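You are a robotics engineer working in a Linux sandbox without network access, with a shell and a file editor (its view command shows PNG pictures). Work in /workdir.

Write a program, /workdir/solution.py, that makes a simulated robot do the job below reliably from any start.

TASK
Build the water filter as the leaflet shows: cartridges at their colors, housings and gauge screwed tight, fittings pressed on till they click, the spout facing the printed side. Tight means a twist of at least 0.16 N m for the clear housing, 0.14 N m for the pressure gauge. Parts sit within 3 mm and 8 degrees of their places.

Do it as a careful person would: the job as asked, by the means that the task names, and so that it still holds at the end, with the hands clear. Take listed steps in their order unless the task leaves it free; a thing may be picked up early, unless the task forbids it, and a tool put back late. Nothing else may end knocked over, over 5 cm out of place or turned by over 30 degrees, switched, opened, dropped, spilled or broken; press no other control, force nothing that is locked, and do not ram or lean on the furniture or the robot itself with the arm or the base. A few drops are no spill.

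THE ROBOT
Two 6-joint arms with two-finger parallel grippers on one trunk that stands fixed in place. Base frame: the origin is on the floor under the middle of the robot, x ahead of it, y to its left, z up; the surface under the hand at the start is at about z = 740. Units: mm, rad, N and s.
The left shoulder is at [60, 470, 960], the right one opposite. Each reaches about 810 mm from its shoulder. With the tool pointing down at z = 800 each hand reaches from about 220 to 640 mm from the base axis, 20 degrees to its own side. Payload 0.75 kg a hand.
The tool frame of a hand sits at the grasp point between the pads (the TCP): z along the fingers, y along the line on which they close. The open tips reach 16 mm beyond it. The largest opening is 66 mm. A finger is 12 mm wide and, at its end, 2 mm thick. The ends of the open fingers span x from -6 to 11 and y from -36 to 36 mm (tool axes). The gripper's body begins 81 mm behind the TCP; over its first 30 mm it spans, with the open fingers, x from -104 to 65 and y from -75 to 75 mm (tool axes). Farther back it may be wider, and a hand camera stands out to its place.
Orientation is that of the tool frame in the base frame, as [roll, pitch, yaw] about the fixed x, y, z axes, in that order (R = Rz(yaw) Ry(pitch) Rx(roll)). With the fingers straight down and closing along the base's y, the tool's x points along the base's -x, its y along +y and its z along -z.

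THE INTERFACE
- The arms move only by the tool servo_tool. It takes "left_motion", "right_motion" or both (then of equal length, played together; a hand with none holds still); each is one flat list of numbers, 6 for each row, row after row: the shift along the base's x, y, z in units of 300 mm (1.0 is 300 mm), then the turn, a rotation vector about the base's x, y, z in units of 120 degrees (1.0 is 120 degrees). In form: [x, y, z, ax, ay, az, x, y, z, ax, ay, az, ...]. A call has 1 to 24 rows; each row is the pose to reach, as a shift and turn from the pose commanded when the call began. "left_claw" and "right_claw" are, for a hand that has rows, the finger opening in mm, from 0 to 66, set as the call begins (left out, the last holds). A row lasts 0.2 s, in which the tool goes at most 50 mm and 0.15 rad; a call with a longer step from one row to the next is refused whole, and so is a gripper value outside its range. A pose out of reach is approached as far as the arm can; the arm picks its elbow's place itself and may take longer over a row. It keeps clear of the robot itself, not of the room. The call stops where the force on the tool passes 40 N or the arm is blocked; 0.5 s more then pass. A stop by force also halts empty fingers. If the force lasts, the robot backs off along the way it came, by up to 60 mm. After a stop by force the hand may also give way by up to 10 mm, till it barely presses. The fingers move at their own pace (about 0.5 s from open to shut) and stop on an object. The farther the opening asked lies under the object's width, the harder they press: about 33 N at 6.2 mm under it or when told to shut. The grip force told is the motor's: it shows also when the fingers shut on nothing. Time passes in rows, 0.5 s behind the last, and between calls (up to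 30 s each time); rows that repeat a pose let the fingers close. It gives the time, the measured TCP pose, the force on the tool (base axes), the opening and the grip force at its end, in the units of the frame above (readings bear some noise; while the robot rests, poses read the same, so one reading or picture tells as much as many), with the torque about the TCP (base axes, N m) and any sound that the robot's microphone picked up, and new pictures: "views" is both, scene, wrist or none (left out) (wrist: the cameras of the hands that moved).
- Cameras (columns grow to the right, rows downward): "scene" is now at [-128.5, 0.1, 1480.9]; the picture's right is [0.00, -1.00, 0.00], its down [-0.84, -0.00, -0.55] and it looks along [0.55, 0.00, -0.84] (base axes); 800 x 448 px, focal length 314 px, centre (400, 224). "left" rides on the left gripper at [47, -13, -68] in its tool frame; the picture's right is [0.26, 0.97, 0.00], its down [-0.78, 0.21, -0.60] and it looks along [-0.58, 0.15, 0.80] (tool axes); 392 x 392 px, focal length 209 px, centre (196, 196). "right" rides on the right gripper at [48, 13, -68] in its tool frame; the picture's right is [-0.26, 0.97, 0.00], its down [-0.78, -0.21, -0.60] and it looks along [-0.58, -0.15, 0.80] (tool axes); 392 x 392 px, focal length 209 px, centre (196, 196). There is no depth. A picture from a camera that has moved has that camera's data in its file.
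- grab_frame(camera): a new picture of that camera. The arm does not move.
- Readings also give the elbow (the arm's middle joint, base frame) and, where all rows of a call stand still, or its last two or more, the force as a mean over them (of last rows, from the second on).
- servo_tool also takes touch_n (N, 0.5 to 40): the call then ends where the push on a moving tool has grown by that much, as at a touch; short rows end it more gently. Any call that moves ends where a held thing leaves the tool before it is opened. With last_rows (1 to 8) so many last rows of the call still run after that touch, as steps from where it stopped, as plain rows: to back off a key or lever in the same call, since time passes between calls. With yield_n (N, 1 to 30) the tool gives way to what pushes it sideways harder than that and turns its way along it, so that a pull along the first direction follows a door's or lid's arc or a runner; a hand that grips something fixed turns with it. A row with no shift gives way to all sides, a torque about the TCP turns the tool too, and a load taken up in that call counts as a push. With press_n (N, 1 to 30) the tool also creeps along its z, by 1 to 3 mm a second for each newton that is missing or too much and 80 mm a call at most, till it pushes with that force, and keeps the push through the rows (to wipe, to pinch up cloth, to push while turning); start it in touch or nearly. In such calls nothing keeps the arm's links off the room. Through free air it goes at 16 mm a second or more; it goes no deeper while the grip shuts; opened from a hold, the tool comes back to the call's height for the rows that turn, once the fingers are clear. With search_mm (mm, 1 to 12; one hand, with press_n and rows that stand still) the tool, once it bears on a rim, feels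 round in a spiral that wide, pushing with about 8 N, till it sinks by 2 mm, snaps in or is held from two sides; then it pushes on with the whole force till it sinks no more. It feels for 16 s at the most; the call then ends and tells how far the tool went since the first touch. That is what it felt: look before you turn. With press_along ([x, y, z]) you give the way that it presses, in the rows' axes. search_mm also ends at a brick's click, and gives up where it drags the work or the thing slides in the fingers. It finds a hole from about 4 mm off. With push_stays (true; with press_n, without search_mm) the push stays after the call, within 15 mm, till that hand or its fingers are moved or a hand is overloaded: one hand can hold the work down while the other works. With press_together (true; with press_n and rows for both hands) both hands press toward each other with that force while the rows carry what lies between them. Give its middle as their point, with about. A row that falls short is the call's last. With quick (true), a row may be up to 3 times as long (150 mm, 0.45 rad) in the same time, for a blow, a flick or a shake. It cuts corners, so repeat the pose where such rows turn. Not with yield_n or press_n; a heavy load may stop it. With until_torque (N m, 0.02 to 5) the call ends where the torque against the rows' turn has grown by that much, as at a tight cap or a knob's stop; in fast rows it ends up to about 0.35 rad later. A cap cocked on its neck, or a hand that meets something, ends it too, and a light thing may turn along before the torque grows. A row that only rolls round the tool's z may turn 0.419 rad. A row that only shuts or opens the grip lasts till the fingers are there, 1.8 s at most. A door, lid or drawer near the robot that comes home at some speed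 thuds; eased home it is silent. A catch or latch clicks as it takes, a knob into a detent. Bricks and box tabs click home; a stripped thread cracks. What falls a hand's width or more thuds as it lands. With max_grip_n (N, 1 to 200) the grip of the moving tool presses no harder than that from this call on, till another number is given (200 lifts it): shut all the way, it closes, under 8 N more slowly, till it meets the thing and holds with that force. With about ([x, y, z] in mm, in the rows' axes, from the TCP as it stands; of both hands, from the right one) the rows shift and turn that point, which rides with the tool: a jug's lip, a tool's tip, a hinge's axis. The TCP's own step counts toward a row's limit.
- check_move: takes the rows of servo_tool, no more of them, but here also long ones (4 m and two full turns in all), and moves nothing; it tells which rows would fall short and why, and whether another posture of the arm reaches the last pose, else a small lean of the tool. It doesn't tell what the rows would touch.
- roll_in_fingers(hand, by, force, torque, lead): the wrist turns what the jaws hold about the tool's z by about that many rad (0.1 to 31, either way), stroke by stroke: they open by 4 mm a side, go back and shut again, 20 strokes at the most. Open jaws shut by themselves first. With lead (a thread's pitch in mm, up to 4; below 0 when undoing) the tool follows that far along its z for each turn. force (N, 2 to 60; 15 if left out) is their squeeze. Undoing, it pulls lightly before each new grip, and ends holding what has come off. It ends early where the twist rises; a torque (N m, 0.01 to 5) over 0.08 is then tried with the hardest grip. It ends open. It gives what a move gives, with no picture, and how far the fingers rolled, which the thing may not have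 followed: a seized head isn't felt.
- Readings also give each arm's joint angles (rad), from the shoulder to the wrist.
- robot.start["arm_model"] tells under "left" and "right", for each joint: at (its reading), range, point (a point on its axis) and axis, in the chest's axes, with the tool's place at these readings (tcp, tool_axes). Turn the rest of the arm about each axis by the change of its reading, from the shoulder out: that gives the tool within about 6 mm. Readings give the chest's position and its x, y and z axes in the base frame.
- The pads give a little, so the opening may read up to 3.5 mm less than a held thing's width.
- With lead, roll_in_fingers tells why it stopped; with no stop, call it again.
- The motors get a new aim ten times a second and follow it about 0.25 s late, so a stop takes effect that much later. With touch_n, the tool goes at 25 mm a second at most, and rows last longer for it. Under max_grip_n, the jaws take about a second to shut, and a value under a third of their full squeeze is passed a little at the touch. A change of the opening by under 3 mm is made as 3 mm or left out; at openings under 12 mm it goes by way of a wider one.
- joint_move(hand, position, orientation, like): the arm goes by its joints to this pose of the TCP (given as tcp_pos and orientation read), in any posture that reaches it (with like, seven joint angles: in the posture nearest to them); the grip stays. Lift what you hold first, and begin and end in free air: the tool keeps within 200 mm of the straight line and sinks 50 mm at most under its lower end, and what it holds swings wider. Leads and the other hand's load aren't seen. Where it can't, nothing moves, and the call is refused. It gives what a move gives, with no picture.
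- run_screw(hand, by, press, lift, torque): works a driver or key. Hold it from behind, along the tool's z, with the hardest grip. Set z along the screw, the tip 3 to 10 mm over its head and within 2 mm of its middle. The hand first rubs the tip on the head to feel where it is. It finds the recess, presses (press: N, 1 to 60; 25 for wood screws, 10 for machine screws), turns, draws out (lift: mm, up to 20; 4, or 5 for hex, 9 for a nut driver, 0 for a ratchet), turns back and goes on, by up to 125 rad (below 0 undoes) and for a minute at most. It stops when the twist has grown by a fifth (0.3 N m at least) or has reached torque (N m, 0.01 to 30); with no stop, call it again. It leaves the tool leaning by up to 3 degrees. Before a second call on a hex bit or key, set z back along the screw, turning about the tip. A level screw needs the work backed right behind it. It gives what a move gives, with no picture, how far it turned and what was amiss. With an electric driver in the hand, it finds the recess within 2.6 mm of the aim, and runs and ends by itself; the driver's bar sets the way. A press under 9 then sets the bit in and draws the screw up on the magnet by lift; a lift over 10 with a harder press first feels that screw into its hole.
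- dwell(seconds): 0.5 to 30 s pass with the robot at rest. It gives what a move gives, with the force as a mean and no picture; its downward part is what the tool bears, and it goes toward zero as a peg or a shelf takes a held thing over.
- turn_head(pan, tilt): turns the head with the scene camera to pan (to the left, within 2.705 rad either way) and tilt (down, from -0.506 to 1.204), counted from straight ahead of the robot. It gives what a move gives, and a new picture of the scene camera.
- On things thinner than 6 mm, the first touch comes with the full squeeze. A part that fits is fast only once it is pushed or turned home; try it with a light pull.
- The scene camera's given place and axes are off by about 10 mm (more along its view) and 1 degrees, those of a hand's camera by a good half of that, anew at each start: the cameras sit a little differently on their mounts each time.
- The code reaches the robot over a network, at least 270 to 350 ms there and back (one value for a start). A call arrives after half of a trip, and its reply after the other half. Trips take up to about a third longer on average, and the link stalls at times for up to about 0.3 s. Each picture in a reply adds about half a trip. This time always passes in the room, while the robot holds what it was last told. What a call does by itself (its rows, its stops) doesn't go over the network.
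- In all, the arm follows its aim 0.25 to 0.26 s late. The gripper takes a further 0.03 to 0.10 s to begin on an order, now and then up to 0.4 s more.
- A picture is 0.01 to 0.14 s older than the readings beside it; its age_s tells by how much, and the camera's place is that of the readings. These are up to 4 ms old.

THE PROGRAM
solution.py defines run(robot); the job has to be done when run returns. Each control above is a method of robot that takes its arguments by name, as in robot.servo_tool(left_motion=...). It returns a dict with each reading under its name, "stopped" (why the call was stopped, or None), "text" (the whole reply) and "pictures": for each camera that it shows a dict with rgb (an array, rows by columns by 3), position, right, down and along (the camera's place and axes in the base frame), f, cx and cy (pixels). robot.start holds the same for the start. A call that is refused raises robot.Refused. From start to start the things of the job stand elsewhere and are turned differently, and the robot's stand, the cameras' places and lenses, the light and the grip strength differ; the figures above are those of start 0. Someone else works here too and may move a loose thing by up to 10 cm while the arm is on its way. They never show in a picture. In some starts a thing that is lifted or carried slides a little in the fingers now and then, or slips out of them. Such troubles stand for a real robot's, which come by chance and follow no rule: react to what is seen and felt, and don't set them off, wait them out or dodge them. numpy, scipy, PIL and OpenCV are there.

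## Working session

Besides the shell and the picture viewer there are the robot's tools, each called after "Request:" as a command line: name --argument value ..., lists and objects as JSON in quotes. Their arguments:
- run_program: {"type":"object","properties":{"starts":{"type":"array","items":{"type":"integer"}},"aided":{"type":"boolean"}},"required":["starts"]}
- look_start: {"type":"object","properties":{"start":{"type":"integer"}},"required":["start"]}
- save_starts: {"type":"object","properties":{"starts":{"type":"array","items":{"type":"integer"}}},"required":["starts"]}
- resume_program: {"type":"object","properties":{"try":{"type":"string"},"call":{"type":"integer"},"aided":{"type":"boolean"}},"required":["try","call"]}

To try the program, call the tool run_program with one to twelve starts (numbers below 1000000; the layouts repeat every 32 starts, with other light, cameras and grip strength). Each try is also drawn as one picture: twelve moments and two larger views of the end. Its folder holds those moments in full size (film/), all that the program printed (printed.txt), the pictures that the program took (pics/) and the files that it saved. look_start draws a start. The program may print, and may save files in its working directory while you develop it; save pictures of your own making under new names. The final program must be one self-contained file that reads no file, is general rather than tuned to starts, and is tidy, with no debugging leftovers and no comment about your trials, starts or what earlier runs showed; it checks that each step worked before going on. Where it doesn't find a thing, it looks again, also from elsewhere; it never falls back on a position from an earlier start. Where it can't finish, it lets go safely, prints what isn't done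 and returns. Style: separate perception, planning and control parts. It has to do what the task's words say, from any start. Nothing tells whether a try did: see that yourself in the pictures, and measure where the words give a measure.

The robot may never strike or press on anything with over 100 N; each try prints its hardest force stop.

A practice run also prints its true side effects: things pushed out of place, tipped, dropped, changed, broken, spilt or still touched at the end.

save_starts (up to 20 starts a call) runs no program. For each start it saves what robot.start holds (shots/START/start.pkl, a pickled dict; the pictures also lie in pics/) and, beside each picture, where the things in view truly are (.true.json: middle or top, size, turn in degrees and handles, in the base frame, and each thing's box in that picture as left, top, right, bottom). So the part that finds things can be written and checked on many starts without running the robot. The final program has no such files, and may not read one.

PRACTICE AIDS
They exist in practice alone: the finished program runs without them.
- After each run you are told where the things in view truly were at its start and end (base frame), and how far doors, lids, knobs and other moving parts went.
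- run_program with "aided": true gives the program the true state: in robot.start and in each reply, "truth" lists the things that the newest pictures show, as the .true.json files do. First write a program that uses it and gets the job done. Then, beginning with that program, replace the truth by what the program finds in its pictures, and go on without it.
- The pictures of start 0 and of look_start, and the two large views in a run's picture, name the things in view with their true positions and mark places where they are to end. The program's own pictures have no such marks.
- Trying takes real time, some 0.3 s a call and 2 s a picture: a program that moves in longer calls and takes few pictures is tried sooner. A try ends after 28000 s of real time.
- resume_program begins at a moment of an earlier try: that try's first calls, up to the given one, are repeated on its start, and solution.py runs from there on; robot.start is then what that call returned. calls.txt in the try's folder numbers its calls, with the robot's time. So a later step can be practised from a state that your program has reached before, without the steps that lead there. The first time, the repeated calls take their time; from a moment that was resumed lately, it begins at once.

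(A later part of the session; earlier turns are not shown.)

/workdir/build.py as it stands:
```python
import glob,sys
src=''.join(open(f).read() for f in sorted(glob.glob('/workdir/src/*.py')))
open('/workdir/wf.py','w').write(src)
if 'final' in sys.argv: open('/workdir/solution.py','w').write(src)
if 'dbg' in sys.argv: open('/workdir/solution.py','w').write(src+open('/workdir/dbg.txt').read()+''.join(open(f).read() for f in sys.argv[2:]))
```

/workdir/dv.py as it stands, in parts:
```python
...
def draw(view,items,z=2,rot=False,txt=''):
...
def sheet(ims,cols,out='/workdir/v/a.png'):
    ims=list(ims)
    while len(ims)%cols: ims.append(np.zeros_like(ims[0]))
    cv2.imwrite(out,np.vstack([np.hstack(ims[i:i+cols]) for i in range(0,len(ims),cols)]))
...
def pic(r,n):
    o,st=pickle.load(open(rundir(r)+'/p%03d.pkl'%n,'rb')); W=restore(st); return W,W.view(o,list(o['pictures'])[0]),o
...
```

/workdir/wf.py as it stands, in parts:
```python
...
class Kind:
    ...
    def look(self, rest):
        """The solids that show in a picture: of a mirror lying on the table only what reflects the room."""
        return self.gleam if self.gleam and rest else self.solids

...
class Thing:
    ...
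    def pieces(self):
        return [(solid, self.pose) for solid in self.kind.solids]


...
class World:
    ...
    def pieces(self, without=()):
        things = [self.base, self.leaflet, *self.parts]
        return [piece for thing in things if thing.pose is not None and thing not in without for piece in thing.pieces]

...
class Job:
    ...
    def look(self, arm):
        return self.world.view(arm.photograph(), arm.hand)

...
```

```bash
cd /workdir/runs; for s in 2 14; do echo == $s; grep -B9 -A12 "STOP.*force" 031_start$s/t.txt | cut -c1-200; done; echo == 7; sed -n '/calibrated/,$p' 031_start7/t.txt | grep -v "refine p[0-9] \|refine p1[0-3] " | cut -c1-200 | head -90
```

```text
== 2
    refine p51 green flow knob r5 share 0.95 n73 [ 323.7 -194.6] rest 0 est-true [-1.   0.1  0. ] tilt 0/0
    glide left -1.2 [ 0.4  0.5  1.2 -0.1  0.   0. ] F -1.0 [328 p51 759s]
    gripped w 30.5 err [ 0.5  0.7  1.4 -0.1  0.   0. ] q [ 50.  33. 104.  -6.  51. -25.] [329 p51 761s]
    base p52 share 0.88 n385 moved [-0.  -0.3 -0. ] est-true [ 1.9 -3.1] -0.2
    held p52 green flow knob share 0.80 n74 [-0.6 -0.3  0.5  0.   2.  -0.3] est-true [0.8 0.2 0.4] tilt 0/2
    enter left -1.2 [ 0.8  0.4  5.2  0.3 -0.2 -0.1] F -0.5 q [ 58.  61.  40.   2.  71. 158.] [348 p52 798s]
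    glide left 0.5 [-0.   0.  -0.5  0.5 -0.2 -0.1] F 0.5 [350 p52 801s]
    base p53 share 0.95 n367 moved [-0.2  0.1 -0.1] est-true [ 1.8 -3.3] -0.3
    held p53 green flow knob share 0.64 n60 [-0.2  0.   0.2  0.1  0.8  0.1] est-true [ 0.3 -0.1 -0.3] tilt 1/0
      STOP stopped in row 2 (right hand): the force on the tool passed its limit at 40 N (the reading
    held p54 green flow knob share 0.90 n80 [-0.7  0.   0.4  0.   2.   0.3] est-true [-0.9 -0.4  0.1] tilt 1/2
    glide left 3.1 [-0.3 -0.6 -3.1 -0.2 -0.   0. ] F 6.9 [366 p54 839s]
!! Trying again: stopped in row 2 (right hand): the force on the tool passed its limit at 40 N (the readings are from after the stop); the commanded pose is now the measured one [369 p54 844s]
STEP green flow knob  [374 p54 851s]
    base p55 share 0.99 n242 moved [-0.3  0.3  0. ] est-true [ 2.5 -2.6] -0.3
    refine p56 green flow knob r5 share 0.95 n72 [ 323.6 -193.4] rest 0 est-true [-2.2  0.9  0. ] tilt 0/0
  pick green flow knob right cost 1.3 grasp 8 w 31.67626493683739 lean 10>10 to [379.7  55.9] rest None [378 p56 861s]
    refine p57 green flow knob r5 share 0.95 n77 [ 323.6 -193.5] rest 0 est-true [-2.2  0.8  0. ] tilt 0/0
    glide left 0.4 [ 0.9  0.3 -0.4  0.1 -0.2  0.1] F 1.6 [383 p57 867s]
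    gripped w 30.9 err [-1.8 -0.6  0.8 -0.3  0.4 -0.2] q [  42.   29.  112.   15.   39. -109.] [386 p57 871s]
    base p58 share 0.96 n293 moved [-0.  -0.1 -0. ] est-true [ 2.5 -2.7] -0.3
    held p58 green flow knob share 0.84 n85 [-1.1 -0.1  0.4  0.4 -1.7 -0.5] est-true [-0.3 -1.  -0.3] tilt 0/2
== 14
    refine p35 inlet elbow r5 share 0.82 n79 [ 445.9 -600.3] rest 0 est-true [-1.6 -7.4 -0.1] tilt 0/0
    glide left 0.0 [-0.8  0.6 -0.  -0.1  0.2  0.1] F -0.3 [166 p35 543s]
    gripped w 19.6 err [ 1.2  0.1  0.5 -0.2 -0.2  0. ] q [-24.  29. 110.  13.  40.  88.] [168 p35 545s]
    base p36 share 0.97 n145 moved [-0.5 -0.1  0.1] est-true [-0.3  2.5] 0.4
    held p36 inlet elbow share 0.86 n68 [ 0.   0.1 -0.2  0.   1.4  0.5] est-true [ 0.7 -8.  -0.6] tilt 2/1
    enter left -0.3 [ 0.1 -0.3  4.3 -0.2 -0.2  0.1] F -0.3 q [ 68.  59.  44.   3.  66. 153.] [196 p36 595s]
    glide left -0.1 [ 0.6 -0.2  0.1  0.4 -0.2 -0.2] F 0.1 [198 p36 598s]
    base p37 share 0.98 n118 moved [-0.1  0.2  0.1] est-true [-0.   2.7] 0.5
    held p37 inlet elbow share 0.81 n73 [-3.3  0.   0.7  0.   7.8  1.5] est-true [-0.2 -9.7 -0. ] tilt 1/8
      STOP stopped in row 2 (right hand): the force on the tool passed its limit at 40 N (the reading
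    held p38 inlet elbow share 0.91 n89 [ 3.  -0.2  1.   0.4 -8.2 -1.4] est-true [-2.4 -8.   0.1] tilt 9/8
    glide left 3.5 [-1.   0.5 -3.5 -0.1 -0.  -0. ] F 7.1 [218 p38 643s]
!! Trying again: stopped in row 2 (right hand): the force on the tool passed its limit at 40 N (the readings are from after the stop); the commanded pose is now the measured one [221 p38 648s]
STEP inlet elbow  [226 p38 655s]
    base p39 share 0.98 n241 moved [ 0.4 -0.3 -0. ] est-true [-0.3  3.3] 0.5
    refine p40 inlet elbow r5 FAIL [ 446.9 -600.9] rest 0 est-true [-57.1 -17.6  -0.1] tilt 0/0
    refine p40 inlet elbow r60 share 1.00 n56 [ 502.5 -590.7] rest 0 est-true [-1.5 -7.4 -0.1] tilt 0/0
  pick inlet elbow right cost 1.7 grasp 8 w 21.2 lean 10>10 to [280.  112.5] rest None [229 p40 664s]
    refine p41 inlet elbow r5 share 0.99 n79 [ 501.5 -590.9] rest 0 est-true [-2.5 -7.6 -0.1] tilt 0/0
    glide left -0.5 [ 0.1 -1.2  0.5 -0.1 -0.2 -0.1] F -0.2 [234 p41 671s]
    gripped w 19.6 err [-0.7  0.   0.4  0.   0.1 -0.2] q [-19.  35.  98.  11.  43. -79.] [236 p41 674s]
    base p42 share 0.95 n150 moved [ 0.3 -0.1  0.2] est-true [-0.3  2.9] 0.6
== 7
  calibrated {'left': 6, 'right': 6} [36 p13 153s]
    discover p13 ['rubber seal']
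    refine p14 white cartridge r25 share 1.00 n80 [540.3 406.2] rest 0 est-true [1.8 0.9 0. ] tilt 0/0
    discover p14 [('rubber seal', None)]
    discover p15 [('rubber seal', None)]
    discover p16 [('rubber seal', [210.0, -21.0])]
    refine p18 clear housing r25 share 0.71 n55 [ 603.2 -328.1] rest 1 est-true [-2.4 -1.4  0.8] tilt 90/90
    refine p20 blue cap r25 share 1.00 n51 [281.8 166.3] rest 0 est-true [0.3 0.9 0.5] tilt 0/0
    refine p21 clear housing r25 share 0.80 n88 [ 475.8 -241.7] rest 1 est-true [-3.7 -1.1  0.8] tilt 90/90
    refine p21 spout r25 share 0.76 n94 [ 437.9 -429.5] rest 1 notruth
    refine p21 inlet elbow r25 share 0.71 n30 [ 254.7 -414.5] rest 2 est-true [-8.9  7.   1.6] tilt 91/90
    base p22 share 0.99 n196 moved [-0. -0. -0.] est-true [ 2.5 -2.6] -0.3
    refine p23 clear housing r2 share 1.00 n83 [ 476.6 -240.9] rest 1 est-true [-3.  -0.3  0.8] tilt 90/90
  pick clear housing right cost 7.9 grasp 19 w 57.6 lean 20>70 to [250. 255.] rest 0 [63 p23 259s]
    refine p24 clear housing r5 share 0.91 n104 [ 477.3 -241.4] rest 1 est-true [-2.2 -0.7  0.8] tilt 90/90
    glide left -0.5 [-0.2  2.4  0.5  0.1 -0.1  0. ] F 0.2 [67 p24 263s]
    gripped w 55.7 err [ 0.  -0.2  1.1 -0.   0.1 -0.2] q [ 39.  58.  52. -11.  85. -38.] [70 p24 266s]
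    held p25 clear housing FAIL 
    glide left 1.4 [-1.8 -1.1 -1.4  0.5 -0.5  0.5] F 3.2 [94 p25 304s]
    base p26 share 0.99 n195 moved [-0.  0. -0.] est-true [ 2.5 -2.6] -0.3
  drag right [407.5  -2.6] [367.5 -42.6] turn 0 lean 10 [101 p26 322s]
    base p27 share 0.98 n343 moved [-0.1 -0.2  0. ] est-true [ 2.3 -2.4] -0.3
    glide left -1.0 [-0.9 -1.   1.   0.  -0.2  0. ] F -8.4 [108 p27 336s]
    gripped w 47.2 err [ 0.3  0.4  1.   0.4 -0.2 -0.2] q [51. 56. 52.  0. 63.  6.] [112 p27 340s]
    dragged [ 1.1 -1.4  0.   0.   0.   0.1] [135 p27 385s]
    base p28 share 0.99 n203 moved [-0.8  0.3 -0.8] est-true [ 1.4 -1.9] -0.1
STEP inlet elbow  [139 p28 402s]
    base p29 share 0.99 n204 moved [-0.  -0.2  0. ] est-true [ 1.2 -1.8] -0.1
    refine p30 inlet elbow r2 share 0.92 n88 [ 254.  -414.2] rest 2 est-true [-9.4  7.2  1.6] tilt 91/90
  pick inlet elbow right cost 6.3 grasp 81 w 38.4 lean 30>60 to [ 325. -600.] rest 0 [142 p30 422s]
    refine p31 inlet elbow r5 share 0.98 n98 [ 254.  -414.4] rest 2 est-true [-9.4  6.9  1.6] tilt 91/90
    glide left 0.2 [ 0.7  0.4 -0.2  0.1 -0.  -0.1] F 0.9 [148 p31 430s]
    gripped w 37.3 err [ 0.  -0.3  0.2  0.2  0.2 -0.1] q [ 23.  26. 129.  -9.  55.  -9.] [149 p31 432s]
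    held p32 inlet elbow FAIL 
    glide left 2.8 [-0.8  0.  -2.8  0.1  0.   0.2] F 10.6 [157 p32 452s]
STEP inlet elbow  [160 p32 456s]
    base p33 share 0.98 n202 moved [-0.  -0.1 -0. ] est-true [ 1.1 -1.8] -0.1
    refine p34 inlet elbow r5 share 0.90 n75 [ 325.7 -600.6] rest 0 est-true [-1.7 -8.1 -0.1] tilt 0/0
  pick inlet elbow right cost 0.5 grasp 122 w 21.2 lean 10>10 to [324.4  82. ] rest None [166 p34 468s]
    refine p35 inlet elbow r5 share 0.88 n82 [ 325.6 -600.4] rest 0 est-true [-1.7 -8.  -0.1] tilt 0/0
    glide left -0.7 [ 0.7 -0.3  0.7 -0.1 -0.2  0.1] F 0.7 [170 p35 473s]
    gripped w 19.5 err [-0.5  0.5  1.   0.1  0.2  0.2] q [-30.  22. 125.   9.  43.  24.] [171 p35 475s]
    base p36 share 0.99 n194 moved [-0.3  0.  -0.1] est-true [ 1.1 -1.5] -0.1
    held p36 inlet elbow share 0.94 n94 [-2.5 -0.1  0.3 -0.1  5.3  1.5] est-true [ 1.  -9.  -1.1] tilt 1/5
    enter left 0.1 [ 0.1  1.9  3.9  0.5 -0.2  0. ] F -1.6 q [ 62.  53.  56.   9.  59. 151.] [185 p36 505s]
    glide left -0.3 [-0.3  0.2  0.3  0.5 -0.3 -0. ] F 2.5 [188 p36 510s]
    base p37 share 0.98 n195 moved [-0.1  0.4  0.1] est-true [ 1.5 -1.5] -0.0
    held p37 inlet elbow share 0.85 n81 [-2.2 -0.1  1.   0.3  6.6  0.5] est-true [ 0.4 -9.7 -0.6] tilt 1/7
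      STOP stopped in row 2 (right hand): the force on the tool passed its limit at 40 N (the reading
    held p38 inlet elbow share 0.64 n65 [ 0.4 -0.1  0.1 -0.  -1.2  0.4] est-true [-0.6 -9.3 -0.4] tilt 9/2
    glide left 4.1 [ 0.6 -0.9 -4.1 -0.1 -0.   0.2] F 13.0 [204 p38 553s]
!! Trying again: stopped in row 2 (right hand): the force on the tool passed its limit at 40 N (the readings are from after the stop); the commanded pose is now the measured one [207 p38 558s]
STEP inlet elbow  [212 p38 564s]
    base p39 share 0.98 n201 moved [ 0.4 -0.6  0. ] est-true [ 1.  -1.9] 0.0
    refine p40 inlet elbow r5 share 0.95 n81 [ 324.2 -596.4] rest 0 est-true [-1.3 -8.9 -0.1] tilt 0/0
  pick inlet elbow right cost 1.4 grasp 8 w 21.2 lean 10>10 to [324.1  81.9] rest None [215 p40 571s]
    refine p41 inlet elbow r5 share 0.96 n76 [ 324.3 -595.7] rest 0 est-true [-1.3 -8.2 -0.1] tilt 0/0
    glide left -0.2 [-0.1 -0.1  0.2  0.2  0.3 -0.2] F 0.4 [221 p41 580s]
    gripped w 19.5 err [ 0.2 -0.2  0.5  0.2  0.2 -0. ] q [ -29.   20.  127.   10.   41. -152.] [222 p41 582s]
    base p42 share 0.96 n154 moved [-0.1  0.2 -0. ] est-true [ 1.1 -1.7] -0.0
    held p42 inlet elbow share 0.86 n57 [ 0.1 -0.2 -0.5 -0.1 -1.2 -0.9] est-true [ 0.8 -7.7 -1.5] tilt 0/1
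    enter left -1.6 [ 0.3 -0.5  5.6  0.6 -0.2 -0.1] F -1.2 q [ 63.  62.  35.   6.  75. -28.] [246 p42 624s]
    glide left 0.1 [ 0.3 -0.4 -0.1  0.6 -0.2 -0.3] F -0.2 [249 p42 630s]
    base p43 share 1.00 n54 moved [-0.   0.1  0.1] est-true [ 1.3 -1.7] 0.1
    held p43 inlet elbow share 0.84 n61 [ 0.1 -0.1 -0.2  0.   0.1 -0.3] est-true [ 0.8 -7.6 -0.9] tilt 2/1
      heard snap
      STOP stopped in row 2 (right hand): the force on the tool passed its limit at 40 N (the reading
      STOP stopped in row 7 (right hand): the force on the tool passed its limit at 40 N (the reading
!! Trying again: stopped in row 7 (right hand): the force on the tool passed its limit at 40 N (the readings are from after the stop); the commanded pose is now the measured one [261 p43 657s]
STEP inlet elbow  [267 p43 667s]
    base p44 FAIL share 0.33 n66 moved [0. 0. 0.] est-true [ 6.3 10.3] -3.9
    base p44 share 0.97 n195 moved [-0.  -0.3  0.1] est-true [ 1.2 -2.1] -0.3
    discover p44 [('inlet elbow', None)]
    discover p45 [('inlet elbow', None)]
    discover p46 [('inlet elbow', None)]
    discover p47 [('inlet elbow', None)]
    discover p48 [('inlet elbow', [249.0, 166.0])]
    refine p49 inlet elbow r25 FAIL [248.9 166.1] rest 1 notruth
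    refine p49 inlet elbow r60 FAIL [248.9 166.1] rest 1 notruth
!! Trying again: the inlet elbow is not where it was [279 p49 717s]
STEP inlet elbow  [285 p49 726s]
    base p50 share 0.96 n198 moved [-0.  -0.1 -0. ] est-true [ 1.1 -2.1] -0.3
    discover p50 [('inlet elbow', None)]
    discover p51 [('inlet elbow', None)]
    discover p52 [('inlet elbow', None)]
    discover p53 [('inlet elbow', None)]
    discover p54 [('inlet elbow', None)]
    discover p55 [('inlet elbow', None)]
    discover p56 [('inlet elbow', None)]
    discover p57 [('inlet elbow', [308.0, 78.0])]
```

```bash
cd /workdir/runs; for s in 0 1 2 3 7 14 15 16; do echo == $s; awk '/^  pick/{p=$2" "$3" "$4; l=$0; sub(/.*lean/,"",l); split(l,a," ")} /enter left/{q=$0; sub(/.* q /,"",q); split(q,b,"["); e=q} /^    press|STOP.*force/{print p, a[1], e, substr($0,1,60)}' 031_start$s/t.txt; done | cut -c1-190
```

```text
== 0
inlet elbow left 10>10 [ -24.   24.  109.   14.   51. -105.] [260 p51 719s]     press True dz -0.9 F 11.5 [267 p52 733s]
red port cap 0>0 [-37.  29. 101.   3.  52.  -6.] [295 p57 782s]     press True dz -0.8 F 16.3 [304 p58 800s]
green flow knob 0>0 [-45.  34.  93.   3.  58.   1.] [358 p67 903s]     press True dz -1.0 F 10.1 [364 p68 917s]
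spout right cost 44>55 [  53.   52.   77.   83.   32. -103.] [1708 p203 5271s]     press True dz -1.3 F 8.7 [1716 p204 5336s]
== 1
inlet elbow right 0>0 [ 44.  37.  84.  -3.  59. -37.] [205 p40 532s]     press True dz -1.9 F 12.5 [215 p41 550s]
red port cap 0>0 [ 52.  59.  45.  -1.  76. -16.] [261 p46 625s]     press True dz -1.2 F 14.1 [274 p47 652s]
green flow knob 0>0 [-51.  56.  51.   1.  72.  -3.] [327 p53 741s]     press True dz -1.1 F 18.7 [344 p54 777s]
spout left cost 44>55 [-27.  46.  90. -70.  59. 128.] [1587 p178 4753s]     press True dz -1.8 F 14.3 [1593 p179 4796s]
== 2
inlet elbow right 10>10 [ 45.  32.  93.   8.  49. -54.] [257 p40 643s]     press True dz -2.1 F 16.6 [269 p41 664s]
red port cap 0>0 [56. 64. 35.  1. 87.  6.] [305 p46 718s]     press True dz -1.2 F 9.4 [312 p47 732s]
green flow knob 10>10 [ 58.  61.  40.   2.  71. 158.] [348 p52 798s]       STOP stopped in row 2 (right hand): the force on the t
green flow knob 10>10 [59. 63. 36. -0. 72. -5.] [399 p58 898s]     press True dz -1.2 F 14.1 [408 p59 917s]
== 3
inlet elbow right 0>0 [ 50.  43.  72.  -3.  68. -37.] [180 p36 530s]     press True dz -2.2 F 13.6 [190 p37 553s]
red port cap 10>10 [56. 68. 26. -0. 84. -3.] [231 p42 621s]     press True dz -1.5 F 17.4 [240 p43 640s]
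green flow knob 20>20 [ 57.  56.  53.   9.  48. 158.] [282 p48 706s]     press False dz -1.5 F 16.1 [294 p49 732s]
green flow knob 20>20 [-49.  42.  75.   1.  62.   1.] [315 p51 766s]     press True dz -1.1 F 15.5 [323 p51 781s]
== 7
inlet elbow right 10>10 [ 62.  53.  56.   9.  59. 151.] [185 p36 505s]       STOP stopped in row 2 (right hand): the force on the t
inlet elbow right 10>10 [ 63.  62.  35.   6.  75. -28.] [246 p42 624s]       STOP stopped in row 2 (right hand): the force on the t
inlet elbow right 10>10 [ 63.  62.  35.   6.  75. -28.] [246 p42 624s]       STOP stopped in row 7 (right hand): the force on the t
== 14
inlet elbow right 10>10 [ 68.  59.  44.   3.  66. 153.] [196 p36 595s]       STOP stopped in row 2 (right hand): the force on the t
inlet elbow right 10>10 [ 69.  68.  25.   2.  79. -25.] [261 p42 719s]     press False dz -9.9 F 8.1 [266 p43 730s]
inlet elbow right 10>10 [-58.  26. 102.  -2.  50. -66.] [297 p45 771s]     press True dz -1.1 F 21.8 [305 p45 785s]
red port cap 0>0 [64. 42. 78. -3. 57. 15.] [345 p50 850s]     press True dz -1.3 F 10.2 [352 p51 864s]
green flow knob 10>10 [59. 43. 77. -1. 71. 10.] [418 p57 973s]     press True dz -1.1 F 22.8 [433 p58 1004s]
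== 15
inlet elbow left 10>10 [-52.  31.  98.   9.  61.  29.] [206 p36 583s]     press True dz -1.4 F 21.1 [213 p37 600s]
red port cap 20>20 [62. 45. 74.  1. 43.  5.] [260 p42 669s]     press False dz -1.8 F 17.8 [272 p43 691s]
red port cap 20>20 [-58.  40.  80.   1.  60.  -2.] [288 p45 716s]     press True dz -0.9 F 20.1 [296 p45 731s]
green flow knob 0>0 [58. 47. 67.  2. 69.  1.] [336 p50 799s]     press True dz -1.2 F 13.7 [349 p51 824s]
== 16
inlet elbow left 0>0 [-42.  15. 125.  -0.  43.  11.] [208 p40 509s]     press True dz -1.6 F 16.8 [218 p41 528s]
red port cap 30>30 [ -58.   44.   81.   29.   80. -138.] [258 p46 597s]     press True dz -1.2 F 12.1 [264 p47 611s]
green flow knob 10>10 [-46.  47.  67.   0.  75.   6.] [298 p52 666s]     press True dz -2.3 F 25.3 [312 p53 692s]
```

```bash
cd /workdir/runs; for s in 14 15; do echo == $s; grep -B22 -A2 "seal of stage . does not sit" 031_start$s/t.txt | cut -c1-200; done; cat ../sp.py
```

```text
== 14
    refine p84 orange cartridge r25 share 0.98 n112 [496.1 147.5] rest 0 est-true [0.3 0.8 0. ] tilt 0/0
  pick orange cartridge left cost 5.0 grasp 6 w 39.69557251578357 lean 10>10 to [625. 420.] rest 0 [694 p84 1505s]
    refine p85 orange cartridge r5 share 0.96 n98 [496.3 147.7] rest 0 est-true [0.6 1.  0. ] tilt 0/0
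    glide left -1.3 [-0.2 -1.7  1.3 -0.3 -0.2 -0.2] F 0.4 [701 p85 1514s]
    gripped w 38.1 err [-0.4  0.4  1.   0.2 -0.1  0.1] q [-40.  46.  64.   8.  68.  92.] [703 p85 1517s]
    held p86 orange cartridge share 0.92 n140 [ 0.4  0.2  1.6  0.1  0.2 -0. ] est-true [-0.7  0.6  1.8] tilt 0/0
    glide left 4.2 [-0.1  0.5 -4.2  0.   0.  -0.1] F 4.4 [712 p86 1535s]
STEP rubber seal of stage 3  [715 p86 1539s]
    base p87 share 0.99 n195 moved [0. 0. 0.] est-true [-0.2  2.4] 0.1
    refine p88 rubber seal r2 share 0.78 n69 [442.9 197.9] rest 0 est-true [0.1 0.2 0.5] tilt 0/0
  pick rubber seal left cost 2.2 grasp 9 w 30 lean 20>20 to [375.5 -91.5] rest None [722 p88 1556s]
    refine p89 rubber seal r5 share 0.86 n73 [442.8 198.1] rest 0 est-true [0.1 0.4 0.5] tilt 0/0
    glide left -0.7 [ 1.2 -1.   0.7 -0.1 -0.3 -0.2] F -0.6 [728 p89 1566s]
    gripped w 28.3 err [-1.7  1.5 -1.6  0.1  0.5  0.2] q [ -38.   52.   68.    6.   78. -160.] [730 p89 1572s]
    base p90 share 0.98 n291 moved [-0.1  0.3 -0.2] est-true [0.1 2.5] -0.1
    held p90 rubber seal share 1.00 n68 [ 0.9  0.5 -0.9  0.1 -1.5  0.2] est-true [ 1.2 -0.9 -1.6] tilt 0/1
    enter left 0.4 [ 1.2 -0.5  3.6 -0.8 -0.6  0.2] F 1.7 q [-59.  58.  41.  -5.  64.  10.] [751 p90 1609s]
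    glide left 12.1 [ -0.7   0.8 -12.1   0.4  -0.    0.1] F 4.2 [758 p90 1626s]
    base p91 share 0.92 n239 moved [-0.1 -0.  -0. ] est-true [0.1 2.6] -0.1
    held p91 rubber seal share 0.95 n73 [ -0.8  -0.4   6.1  -0.2 -11.6  -0.4] est-true [ 0.3  0.7 -0.4] tilt 16/12
    base p92 share 0.89 n281 moved [-0.   0.1  0.1] est-true [0.2 2.6] 0.0
    measure p92 rubber seal FAIL 
!! Trying again: the rubber seal of stage 3 does not sit well [763 p92 1637s]
STEP rubber seal of stage 3 part [769 p92 1647s]
STEP rubber seal of stage 3 part [769 p92 1647s]
== 15
STEP pressure gauge part [396 p58 904s]
    base p59 share 0.98 n258 moved [-0.  0. -0.] est-true [ 5.  -1.3] 0.1
      STOP stopped in row 3 (left hand): the torque grew by the amount asked; the commanded pose is n
    tighten True tw 0.36 M 0.6 turn 6.8 total 3.01 [471 p59 1089s]
    base p60 share 0.96 n352 moved [-0.  -0.2 -0.1] est-true [ 4.8 -1.2] 0.0
    measure p60 pressure gauge share 0.93 n107 [-0.  -0.2 -0.8 -0.2  1.  -0. ] est-true [-0.2 -0.4 -0.6] tilt 0/1
STEP rubber seal of stage 1  [474 p60 1094s]
    base p61 share 1.00 n217 moved [-0.1  0.2  0. ] est-true [ 5.  -1.1] 0.1
    refine p62 rubber seal r2 share 0.85 n64 [342.  281.2] rest 0 est-true [-0.8  0.4  0.5] tilt 0/0
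    refine p62 blue cap r2 share 1.00 n56 [432.9 235.4] rest 0 est-true [ 0.1 -0.3  0.5] tilt 0/0
  pick rubber seal left cost 0.5 grasp 7 w 30 lean 0>0 to [403.4 134.4] rest None [479 p62 1108s]
    refine p63 rubber seal r5 share 0.84 n70 [342.2 281.1] rest 0 est-true [-0.6  0.3  0.5] tilt 0/0
    glide left 0.5 [-0.   0.6 -0.5  0.1  0.1  0. ] F 0.8 [485 p63 1115s]
    gripped w 27.1 err [-0.3  1.2  0.2  0.1  0.3  0. ] q [-34.  24. 124.   0.  32.   6.] [486 p63 1120s]
    base p64 share 0.91 n174 moved [-0.1 -0.1 -0. ] est-true [ 4.9 -1.1] 0.0
    held p64 rubber seal share 0.92 n70 [ 3.   0.2 -3.1 -0.1 -2.8 -0.5] est-true [ 0.7 -1.5 -2.6] tilt 0/3
    enter left 0.4 [ 2.  -1.4  3.6 -0.2 -0.6  0.1] F 3.1 q [-44.  35.  83.  -0.  65.  -4.] [499 p64 1143s]
    glide left 14.8 [ -0.4   0.2 -14.8  -0.1  -0.1  -0. ] F 7.5 [503 p64 1151s]
    base p65 share 0.91 n167 moved [ 0.  -0.1  0.1] est-true [ 4.9 -1.1] 0.1
    held p65 rubber seal share 0.89 n66 [-0.1  0.1  3.   0.2 -6.6  0.3] est-true [ 0.6 -0.1 -0.8] tilt 17/7
    base p66 share 0.89 n212 moved [ 0.1  0.  -0.1] est-true [ 4.9 -1.2] 0.1
    measure p66 rubber seal FAIL 
!! Trying again: the rubber seal of stage 1 does not sit well [508 p66 1161s]
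STEP rubber seal of stage 1 part [513 p66 1169s]
STEP rubber seal of stage 1 part [513 p66 1169s]
# show pictures: sp.py run cols zoom n...
from dv import *
r=sys.argv[1]; z=float(sys.argv[3]); ims=[]
for n in sys.argv[4:]:
    W,v,o=pic(r,int(n.rstrip('o'))); ims.append(draw(v,[(t.kind.solids,t.pose,W.pieces([t])+v.screens) for t in W.parts+[W.base] if t.pose is not None and n[-1]=='o'],z,rot=v.size[0]<500,txt=n))
sheet(ims,int(sys.argv[2]))
```

```bash
cd /workdir; cat > t27.py <<'E'
from dv import *
ims=[]
for r,ns in (('031_start14',(90,91,92)),('031_start15',(64,65,66))):
    for n in ns:
        W,v,o=pic(r,n); im=v.image[:,:,::-1].astype(np.uint8)[::-1,::-1]
        ims.append(cv2.resize(im[40:260,90:310],None,fx=2,fy=2,interpolation=cv2.INTER_CUBIC))
sheet(ims,3)
E
python3 t27.py; cd runs; grep -h -A7 "pick rubber seal" 031_start{0,1,14,15,16}/t.txt | grep "pick\|held\|enter\|glide" | cut -c1-150 | awk '/pick/{print ""; printf "%s %s | ",$4,$12} /held/{printf "H%s ", substr($0,index($0,"est-true")+8)} /enter/{printf "E%s ",substr($0,15,45)} /glide/{g=$0}'; echo; grep -h -A9 "pick rubber seal" 031_start{0,1,14,15,16}/t.txt | grep -A1 "enter" | grep glide | cut -c1-100
```

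```text
left 0>0 | H [ 0.5  0.2 -1.2] tilt 0/2 E 0.4 [ 0.1  0.6  3.6 -0.3 -0.4 -0.1] F 0.8 q  
left 0>0 | H [ 0.8  0.  -1.6] tilt 0/2 E 0.4 [ 1.   0.   3.6 -0.3 -0.2  0. ] F 1.1 q  
left 0>0 | H [ 0.3  0.  -2.2] tilt 0/2 E 0.0 [-0.4  1.2  4.  -0.1 -0.2  0.1] F 1.2 q  
right 10>10 | H [ 2.   0.6 -4.1] tilt 0/2 
right 0>0 | H [ 0.4  1.  -1.9] tilt 0/1 E 0.4 [ 0.7  0.4  3.6  0.6 -0.6  0.1] F 0.8 q  
left 0>0 | H [-0.1 -0.5 -2.3] tilt 1/2 E -1.6 [ 0.7 -1.2  5.6 -0.3 -0.   0.3] F -1.3  
left 0>0 | H [-0.2  0.6 -2.2] tilt 0/2 E -0.5 [ 1.5 -1.6  4.5 -0.5 -0.4  0.2] F 1.6 q 
left 0>0 | H [ 0.8  0.  -1. ] tilt 0/2 E 0.5 [-1.8 -0.1  3.5 -0.3  0.1 -0.2] F 0.4 q  
left 0>0 | H [ 0.9  0.3 -0.6] tilt 1/2 E 0.3 [-0.2  0.8  3.7 -0.1  0.  -0.1] F 1.5 q  
left 20>20 | H [ 1.2 -0.9 -1.6] tilt 0/1 E 0.4 [ 1.2 -0.5  3.6 -0.8 -0.6  0.2] F 1.7 q  
left 0>0 | H [ 0.7 -1.5 -2.6] tilt 0/3 E 0.4 [ 2.  -1.4  3.6 -0.2 -0.6  0.1] F 3.1 q  
left 10>10 | H [-1.   0.9  0.4] tilt 0/0 
left 0>0 | H [-0.1 -1.  -2.2] tilt 1/2 E 0.6 [ 0.4 -0.2  3.4 -0.4 -0.5  0.1] F 4.9 q  
left 10>10 | H [-0.2  0.8 -1.6] tilt 0/1 E 0.4 [ 0.2 -0.3  3.6 -0.2 -0.5  0. ] F 0.1 q  
left 10>10 | H [ 1.9 -0.5 -2.7] tilt 0/2 E 0.1 [ 0.4  1.   3.9  0.  -0.1 -0. ] F -1.3 q 
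    glide left 0.6 [-0.3 -0.5 -0.6  0.1  0.  -0.2] F 0.8 [548 p85 1288s]
    glide left 0.2 [-0.6 -0.  -0.2  0.1  0.1 -0. ] F 1.1 [588 p91 1366s]
    glide left -1.2 [ 0.1  0.4  1.2 -0.3  0.  -0.2] F -1.0 [629 p97 1443s]
    glide left 0.0 [-0.   0.3 -0.   0.1  0.1  0.1] F -0.3 [515 p68 1125s]
    glide left -1.6 [-0.5  0.7  1.6 -0.3 -0.3  0.2] F -0.5 [559 p74 1208s]
    glide left 13.6 [ -0.4   0.5 -13.6  -0.    0.    0.1] F 4.4 [596 p80 1277s]
    glide left 0.3 [-0.1 -0.3 -0.3 -0.1 -0.1  0.1] F 0.8 [628 p72 1384s]
    glide left -0.4 [-0.9  0.   0.4 -0.2 -0.1  0.1] F -0.6 [675 p78 1465s]
    glide left 12.1 [ -0.7   0.8 -12.1   0.4  -0.    0.1] F 4.2 [758 p90 1626s]
    glide left 14.8 [ -0.4   0.2 -14.8  -0.1  -0.1  -0. ] F 7.5 [503 p64 1151s]
    glide left 0.3 [-0.   0.4 -0.3 -0.  -0.  -0. ] F 1.2 [508 p73 1074s]
    glide left 0.2 [ 0.  -0.3 -0.2 -0.2 -0.1  0.1] F 0.5 [551 p79 1148s]
    glide left 14.5 [ -1.5   0.6 -14.5  -0.    0.1  -0. ] F 4.6 [590 p85 1217s]
```

View /workdir/v/a.png

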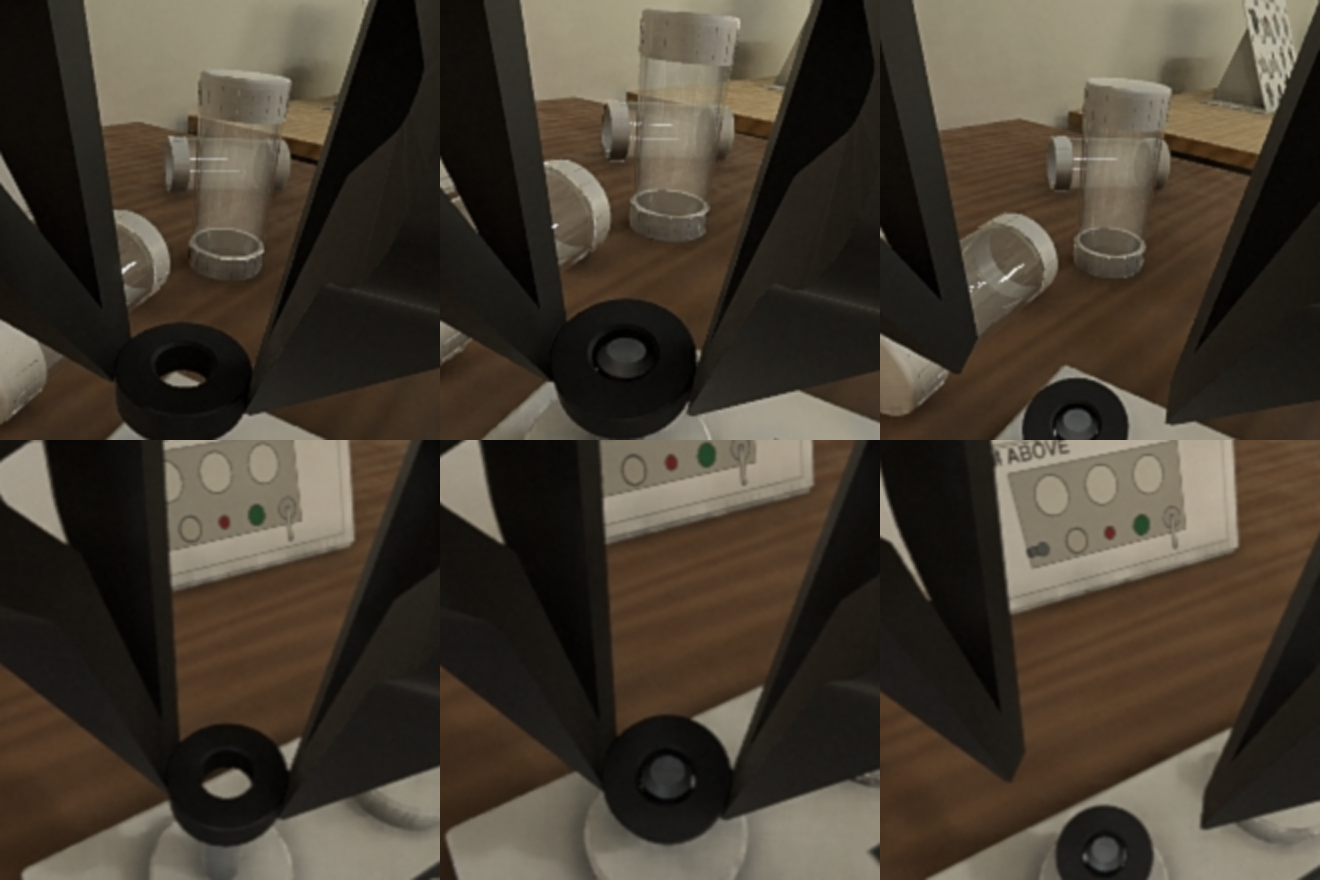

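```bash
cd /workdir/runs; echo == 0; grep -B7 "^!! Try" 031_start0/t.txt | cut -c1-190; echo == 1;  grep -B5 "^!! Try" 031_start1/t.txt | cut -c1-190; echo == 16;  grep -B7 -m3 "^!! Try" 031_start16/t.txt | cut -c1-190; echo == 14;  grep -B7 "^!! Try.*orange" 031_start14/t.txt | cut -c1-190
```

```text
== 0
    held p34 inlet elbow share 0.83 n96 [ 0.1  1.4 -0.2  0.1 -0.4  0. ] est-true [7.4 4.7 1.6] tilt 91/90
    glide left 2.2 [-1.5 -1.3 -2.2 -0.1 -0.1  0. ] F 9.1 [176 p34 526s]
STEP inlet elbow  [179 p34 530s]
    base p35 share 1.00 n213 moved [ 0.  -0.1  0. ] est-true [ 6.  -0.3] 0.1
    refine p36 inlet elbow r5 share 0.88 n78 [326.1 601.6] rest 2 est-true [6.4 5.4 1.6] tilt 91/90
  pick inlet elbow left cost 4.8 grasp 187 w 38.4 lean 50>40 to [325. 600.] rest 0 [184 p36 550s]
    refine p37 inlet elbow r5 FAIL [326.1 601.6] rest 2 est-true [6.4 5.4 1.6] tilt 91/90
!! Trying again: the inlet elbow is not where it was [186 p37 554s]
STEP inlet elbow  [191 p37 561s]
    base p38 share 0.99 n212 moved [ 0.  -0.1 -0. ] est-true [ 5.9 -0.3] 0.1
    refine p39 inlet elbow r25 share 0.82 n74 [325.9 601.6] rest 2 est-true [6.2 5.4 1.6] tilt 91/90
  pick inlet elbow left cost 6.7 grasp 187 w 38.4 lean 50>40 to [325. 600.] rest 0 [194 p39 578s]
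    refine p40 inlet elbow r5 FAIL [325.9 601.6] rest 2 est-true [6.2 5.4 1.6] tilt 91/90
!! Trying again: the inlet elbow is not where it was [196 p40 583s]
STEP inlet elbow  [201 p40 591s]
    base p41 share 1.00 n213 moved [ 0.  -0.1 -0. ] est-true [ 5.8 -0.3] 0.1
    refine p42 inlet elbow r25 share 0.74 n64 [325.9 601.4] rest 2 est-true [6.2 5.2 1.6] tilt 91/90
  pick inlet elbow left cost 7.0 grasp 187 w 38.4 lean 50>40 to [325. 600.] rest 0 [204 p42 607s]
    refine p43 inlet elbow r5 FAIL [325.9 601.4] rest 2 est-true [6.2 5.2 1.6] tilt 91/90
!! Trying again: the inlet elbow is not where it was [206 p43 611s]
--
    base p164 share 0.97 n183 moved [ 0.1 -0.2  0. ] est-true [ 5.7 -0.5] -0.1
    held p164 clear housing share 0.64 n87 [-3.9 -0.6  0.  -0.3  1.9  0.2] est-true [-4.1  1.6 -0.2] tilt 2/3
    enter left 2.6 [ 1.3 -1.1  1.4 -0.6 -0.7 -0. ] F 7.3 q [-35.  21.  70.   5.  83.  -5.] [1198 p164 3084s]
    base p165 share 0.99 n129 moved [0.1 0.2 0.1] est-true [ 5.9 -0.7] -0.0
    held p165 clear housing share 0.63 n53 [ 54.6   0.3   4.2   0.4 -26.3  -0.6] est-true [ 19.2 -12.4  -3. ] tilt 2/26
    held p166 clear housing share 0.79 n217 [-45.6   0.4  18.5   0.3  23.6   0.9] est-true [-1.   1.4  0.1] tilt 24/24
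    glide left 1.5 [-0.4 -0.  -1.5  0.1  0.4 -0. ] F 6.4 [1208 p166 3117s]
!! Trying again: a pose is out of reach [1211 p166 3122s]
--
    base p173 share 0.97 n112 moved [-0.1 -0.4  0.1] est-true [ 5.8 -0.9] 0.1
    held p173 clear housing share 0.58 n93 [-5.4 -0.6  0.3 -0.2  2.5  0.1] est-true [-5.1  1.5  0.1] tilt 2/3
    enter left 2.9 [ 0.2  0.1  1.1 -0.1 -0.3 -0.1] F 6.2 q [-35.  19.  75.   5.  77.  -5.] [1296 p173 3363s]
    base p174 share 0.90 n47 moved [-0.1 -0.3 -0.2] est-true [ 5.5 -0.7] -0.1
    held p174 clear housing share 0.69 n56 [ 53.5  -0.3   2.9   0.1 -25.7  -0.4] est-true [ 19.8 -12.1  -4.7] tilt 2/25
    held p175 clear housing share 0.84 n243 [-44.8   1.2  18.8   0.6  23.2   0.4] est-true [ 0.1  0.8 -0.8] tilt 23/23
    glide left 1.7 [-0.3  0.2 -1.7 -0.2  0.1 -0.1] F 6.3 [1307 p175 3394s]
!! Trying again: a pose is out of reach [1310 p175 3398s]
== 1
    glide left 2.2 [ 0.  -0.5 -2.2 -0.1 -0.  -0. ] F 8.5 [1025 p138 2287s]
    base p139 share 0.99 n145 moved [ 0.7 -0.   0.1] est-true [-3.2  3.1] 0.5
    held p139 clear housing share 0.93 n99 [-1.1  0.6  0.1  0.3  0.5 -0.1] est-true [ 1.6  1.8 -1.3] tilt 2/1
    base p140 share 0.99 n213 moved [-0.4 -0.1 -0. ] est-true [-3.1  3.6] 0.4
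    measure p140 clear housing FAIL 
!! Trying again: the clear housing of stage 1 does not sit well [1030 p140 2306s]
--
    glide left 3.4 [ 0.3 -0.4 -3.4 -0.2  0.2  0.1] F 8.6 [1211 p150 3189s]
    base p151 share 0.96 n99 moved [ 1.1  0.7 -0. ] est-true [-3.6  5.2] 0.4
    held p151 clear housing share 0.92 n140 [ 7.2 -0.2  0.3 -0.1 -3.5  0.2] est-true [ 1.  -1.6 -0.9] tilt 3/4
    base p152 share 0.89 n129 moved [-0.7 -0.3  0. ] est-true [-3.3  4.6] 0.4
    measure p152 clear housing share 0.79 n72 [ 0.2 -0.1  3.6  1.2  2.2  0. ] est-true [-0.3 -3.1 -0.5] tilt 0/3
!! Trying again: the clear housing of stage 2 does not sit well [1216 p152 3209s]
== 16
    tighten True tw 0.39 M 0.54 turn 10.3 total 2.97 [456 p66 979s]
    base p67 share 0.96 n298 moved [-0.2  0.  -0.1] est-true [1.8 1.3] 0.4
    measure p67 pressure gauge share 0.97 n110 [-0.2 -0.1 -0.9  1.1  0.3 -0. ] est-true [-0.9  0.2 -0.7] tilt 0/1
STEP rubber seal of stage 1  [459 p67 984s]
    base p68 share 0.99 n184 moved [-0.1 -0.   0. ] est-true [1.7 1.4] 0.5
    refine p69 rubber seal r5 FAIL [476.  600.2] rest 0 notruth
    refine p69 rubber seal r60 FAIL [476.  600.2] rest 0 notruth
!! Trying again: the rubber seal is not where it was [464 p69 995s]
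--
    held p167 spout share 0.65 n146 [-0.2 -2.2  1.6 -0.7  0.3  0.1] est-true [14.8 11.4 -0.2] tilt 0/1
    glide left 1.7 [-0.5  0.1 -1.7 -0.2  0.2 -0. ] F 5.0 [1358 p167 3801s]
STEP spout  [1361 p167 3805s]
    base p168 share 0.99 n140 moved [ 0.1 -0.  -0. ] est-true [1.4 1.4] 0.6
    refine p169 spout r5 share 0.74 n136 [ 326.2 -480.3] rest 0 est-true [15.9 11.9 -0.1] tilt 0/0
  pick spout right cost 6.5 grasp 55 w 34 lean 50>50 to [443.1  62.3] rest None [1367 p169 3822s]
    refine p170 spout r5 FAIL [ 326.2 -480.3] rest 0 est-true [15.9 11.9 -0.1] tilt 0/0
!! Trying again: the spout is not where it was [1369 p170 3826s]
STEP spout  [1375 p170 3835s]
    base p171 share 0.99 n139 moved [ 0.  0. -0.] est-true [1.4 1.3] 0.6
    refine p172 spout r25 FAIL [ 326.2 -480.3] rest 0 est-true [15.9 11.9 -0.1] tilt 0/0
    refine p172 spout r60 FAIL [ 326.2 -480.3] rest 0 est-true [15.9 11.9 -0.1] tilt 0/0
!! Trying again: the spout is not where it was [1378 p172 3845s]
== 14
    held p79 rubber seal share 0.96 n64 [-0.3 -0.1  0.8 -0.1 -0.6  0.4] est-true [0.5 0.8 0.1] tilt 0/0
    base p80 share 0.98 n321 moved [-0.3  0.2 -0. ] est-true [-0.3  2.7] 0.1
    measure p80 rubber seal share 0.94 n82 [ 0.1  0.3  0.1 -0.5  0.3 -0. ] est-true [ 0.1  0.4 -0.4] tilt 0/1
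STEP rubber seal of stage 3  [680 p80 1475s]
    base p81 share 0.99 n195 moved [0.3 0.  0. ] est-true [-0.2  2.4] 0.1
    refine p82 orange cartridge r2 FAIL [496.9 147.3] rest 0 est-true [1.2 0.6 0. ] tilt 0/0
    refine p82 orange cartridge r60 FAIL [496.9 147.3] rest 0 est-true [1.2 0.6 0. ] tilt 0/0
!! Trying again: the orange cartridge is not where it was [686 p82 1489s]
```

```bash
cd /workdir; cat > sq.py <<'E'
# show pictures: sq.py cols zoom run:n[o]...
from dv import *
z=float(sys.argv[2]); ims=[]
for a in sys.argv[3:]:
    r,n=a.split(':'); r=r.replace('_','_start')
    W,v,o=pic(r,int(n.rstrip('o')))
    im=draw(v,[(t.kind.look(t.rest if t.mount is None else 0),t.pose,W.pieces([t])+v.screens) for t in W.parts+[W.base] if t.pose is not None and n[-1]=='o'],z,rot=v.size[0]<500,txt=a)
    if ims and im.shape!=ims[0].shape: im=cv2.resize(im,ims[0].shape[1::-1])
    ims.append(im)
sheet(ims,int(sys.argv[1]))
E
python3 sq.py 4 1 031_0:37o 031_0:164o 031_0:165o 031_1:140o 031_1:152o 031_16:69o 031_16:169o 031_16:170o 031_16:172o 031_14:82o 031_7:25o 031_7:32o
```

```text
(no output)
```

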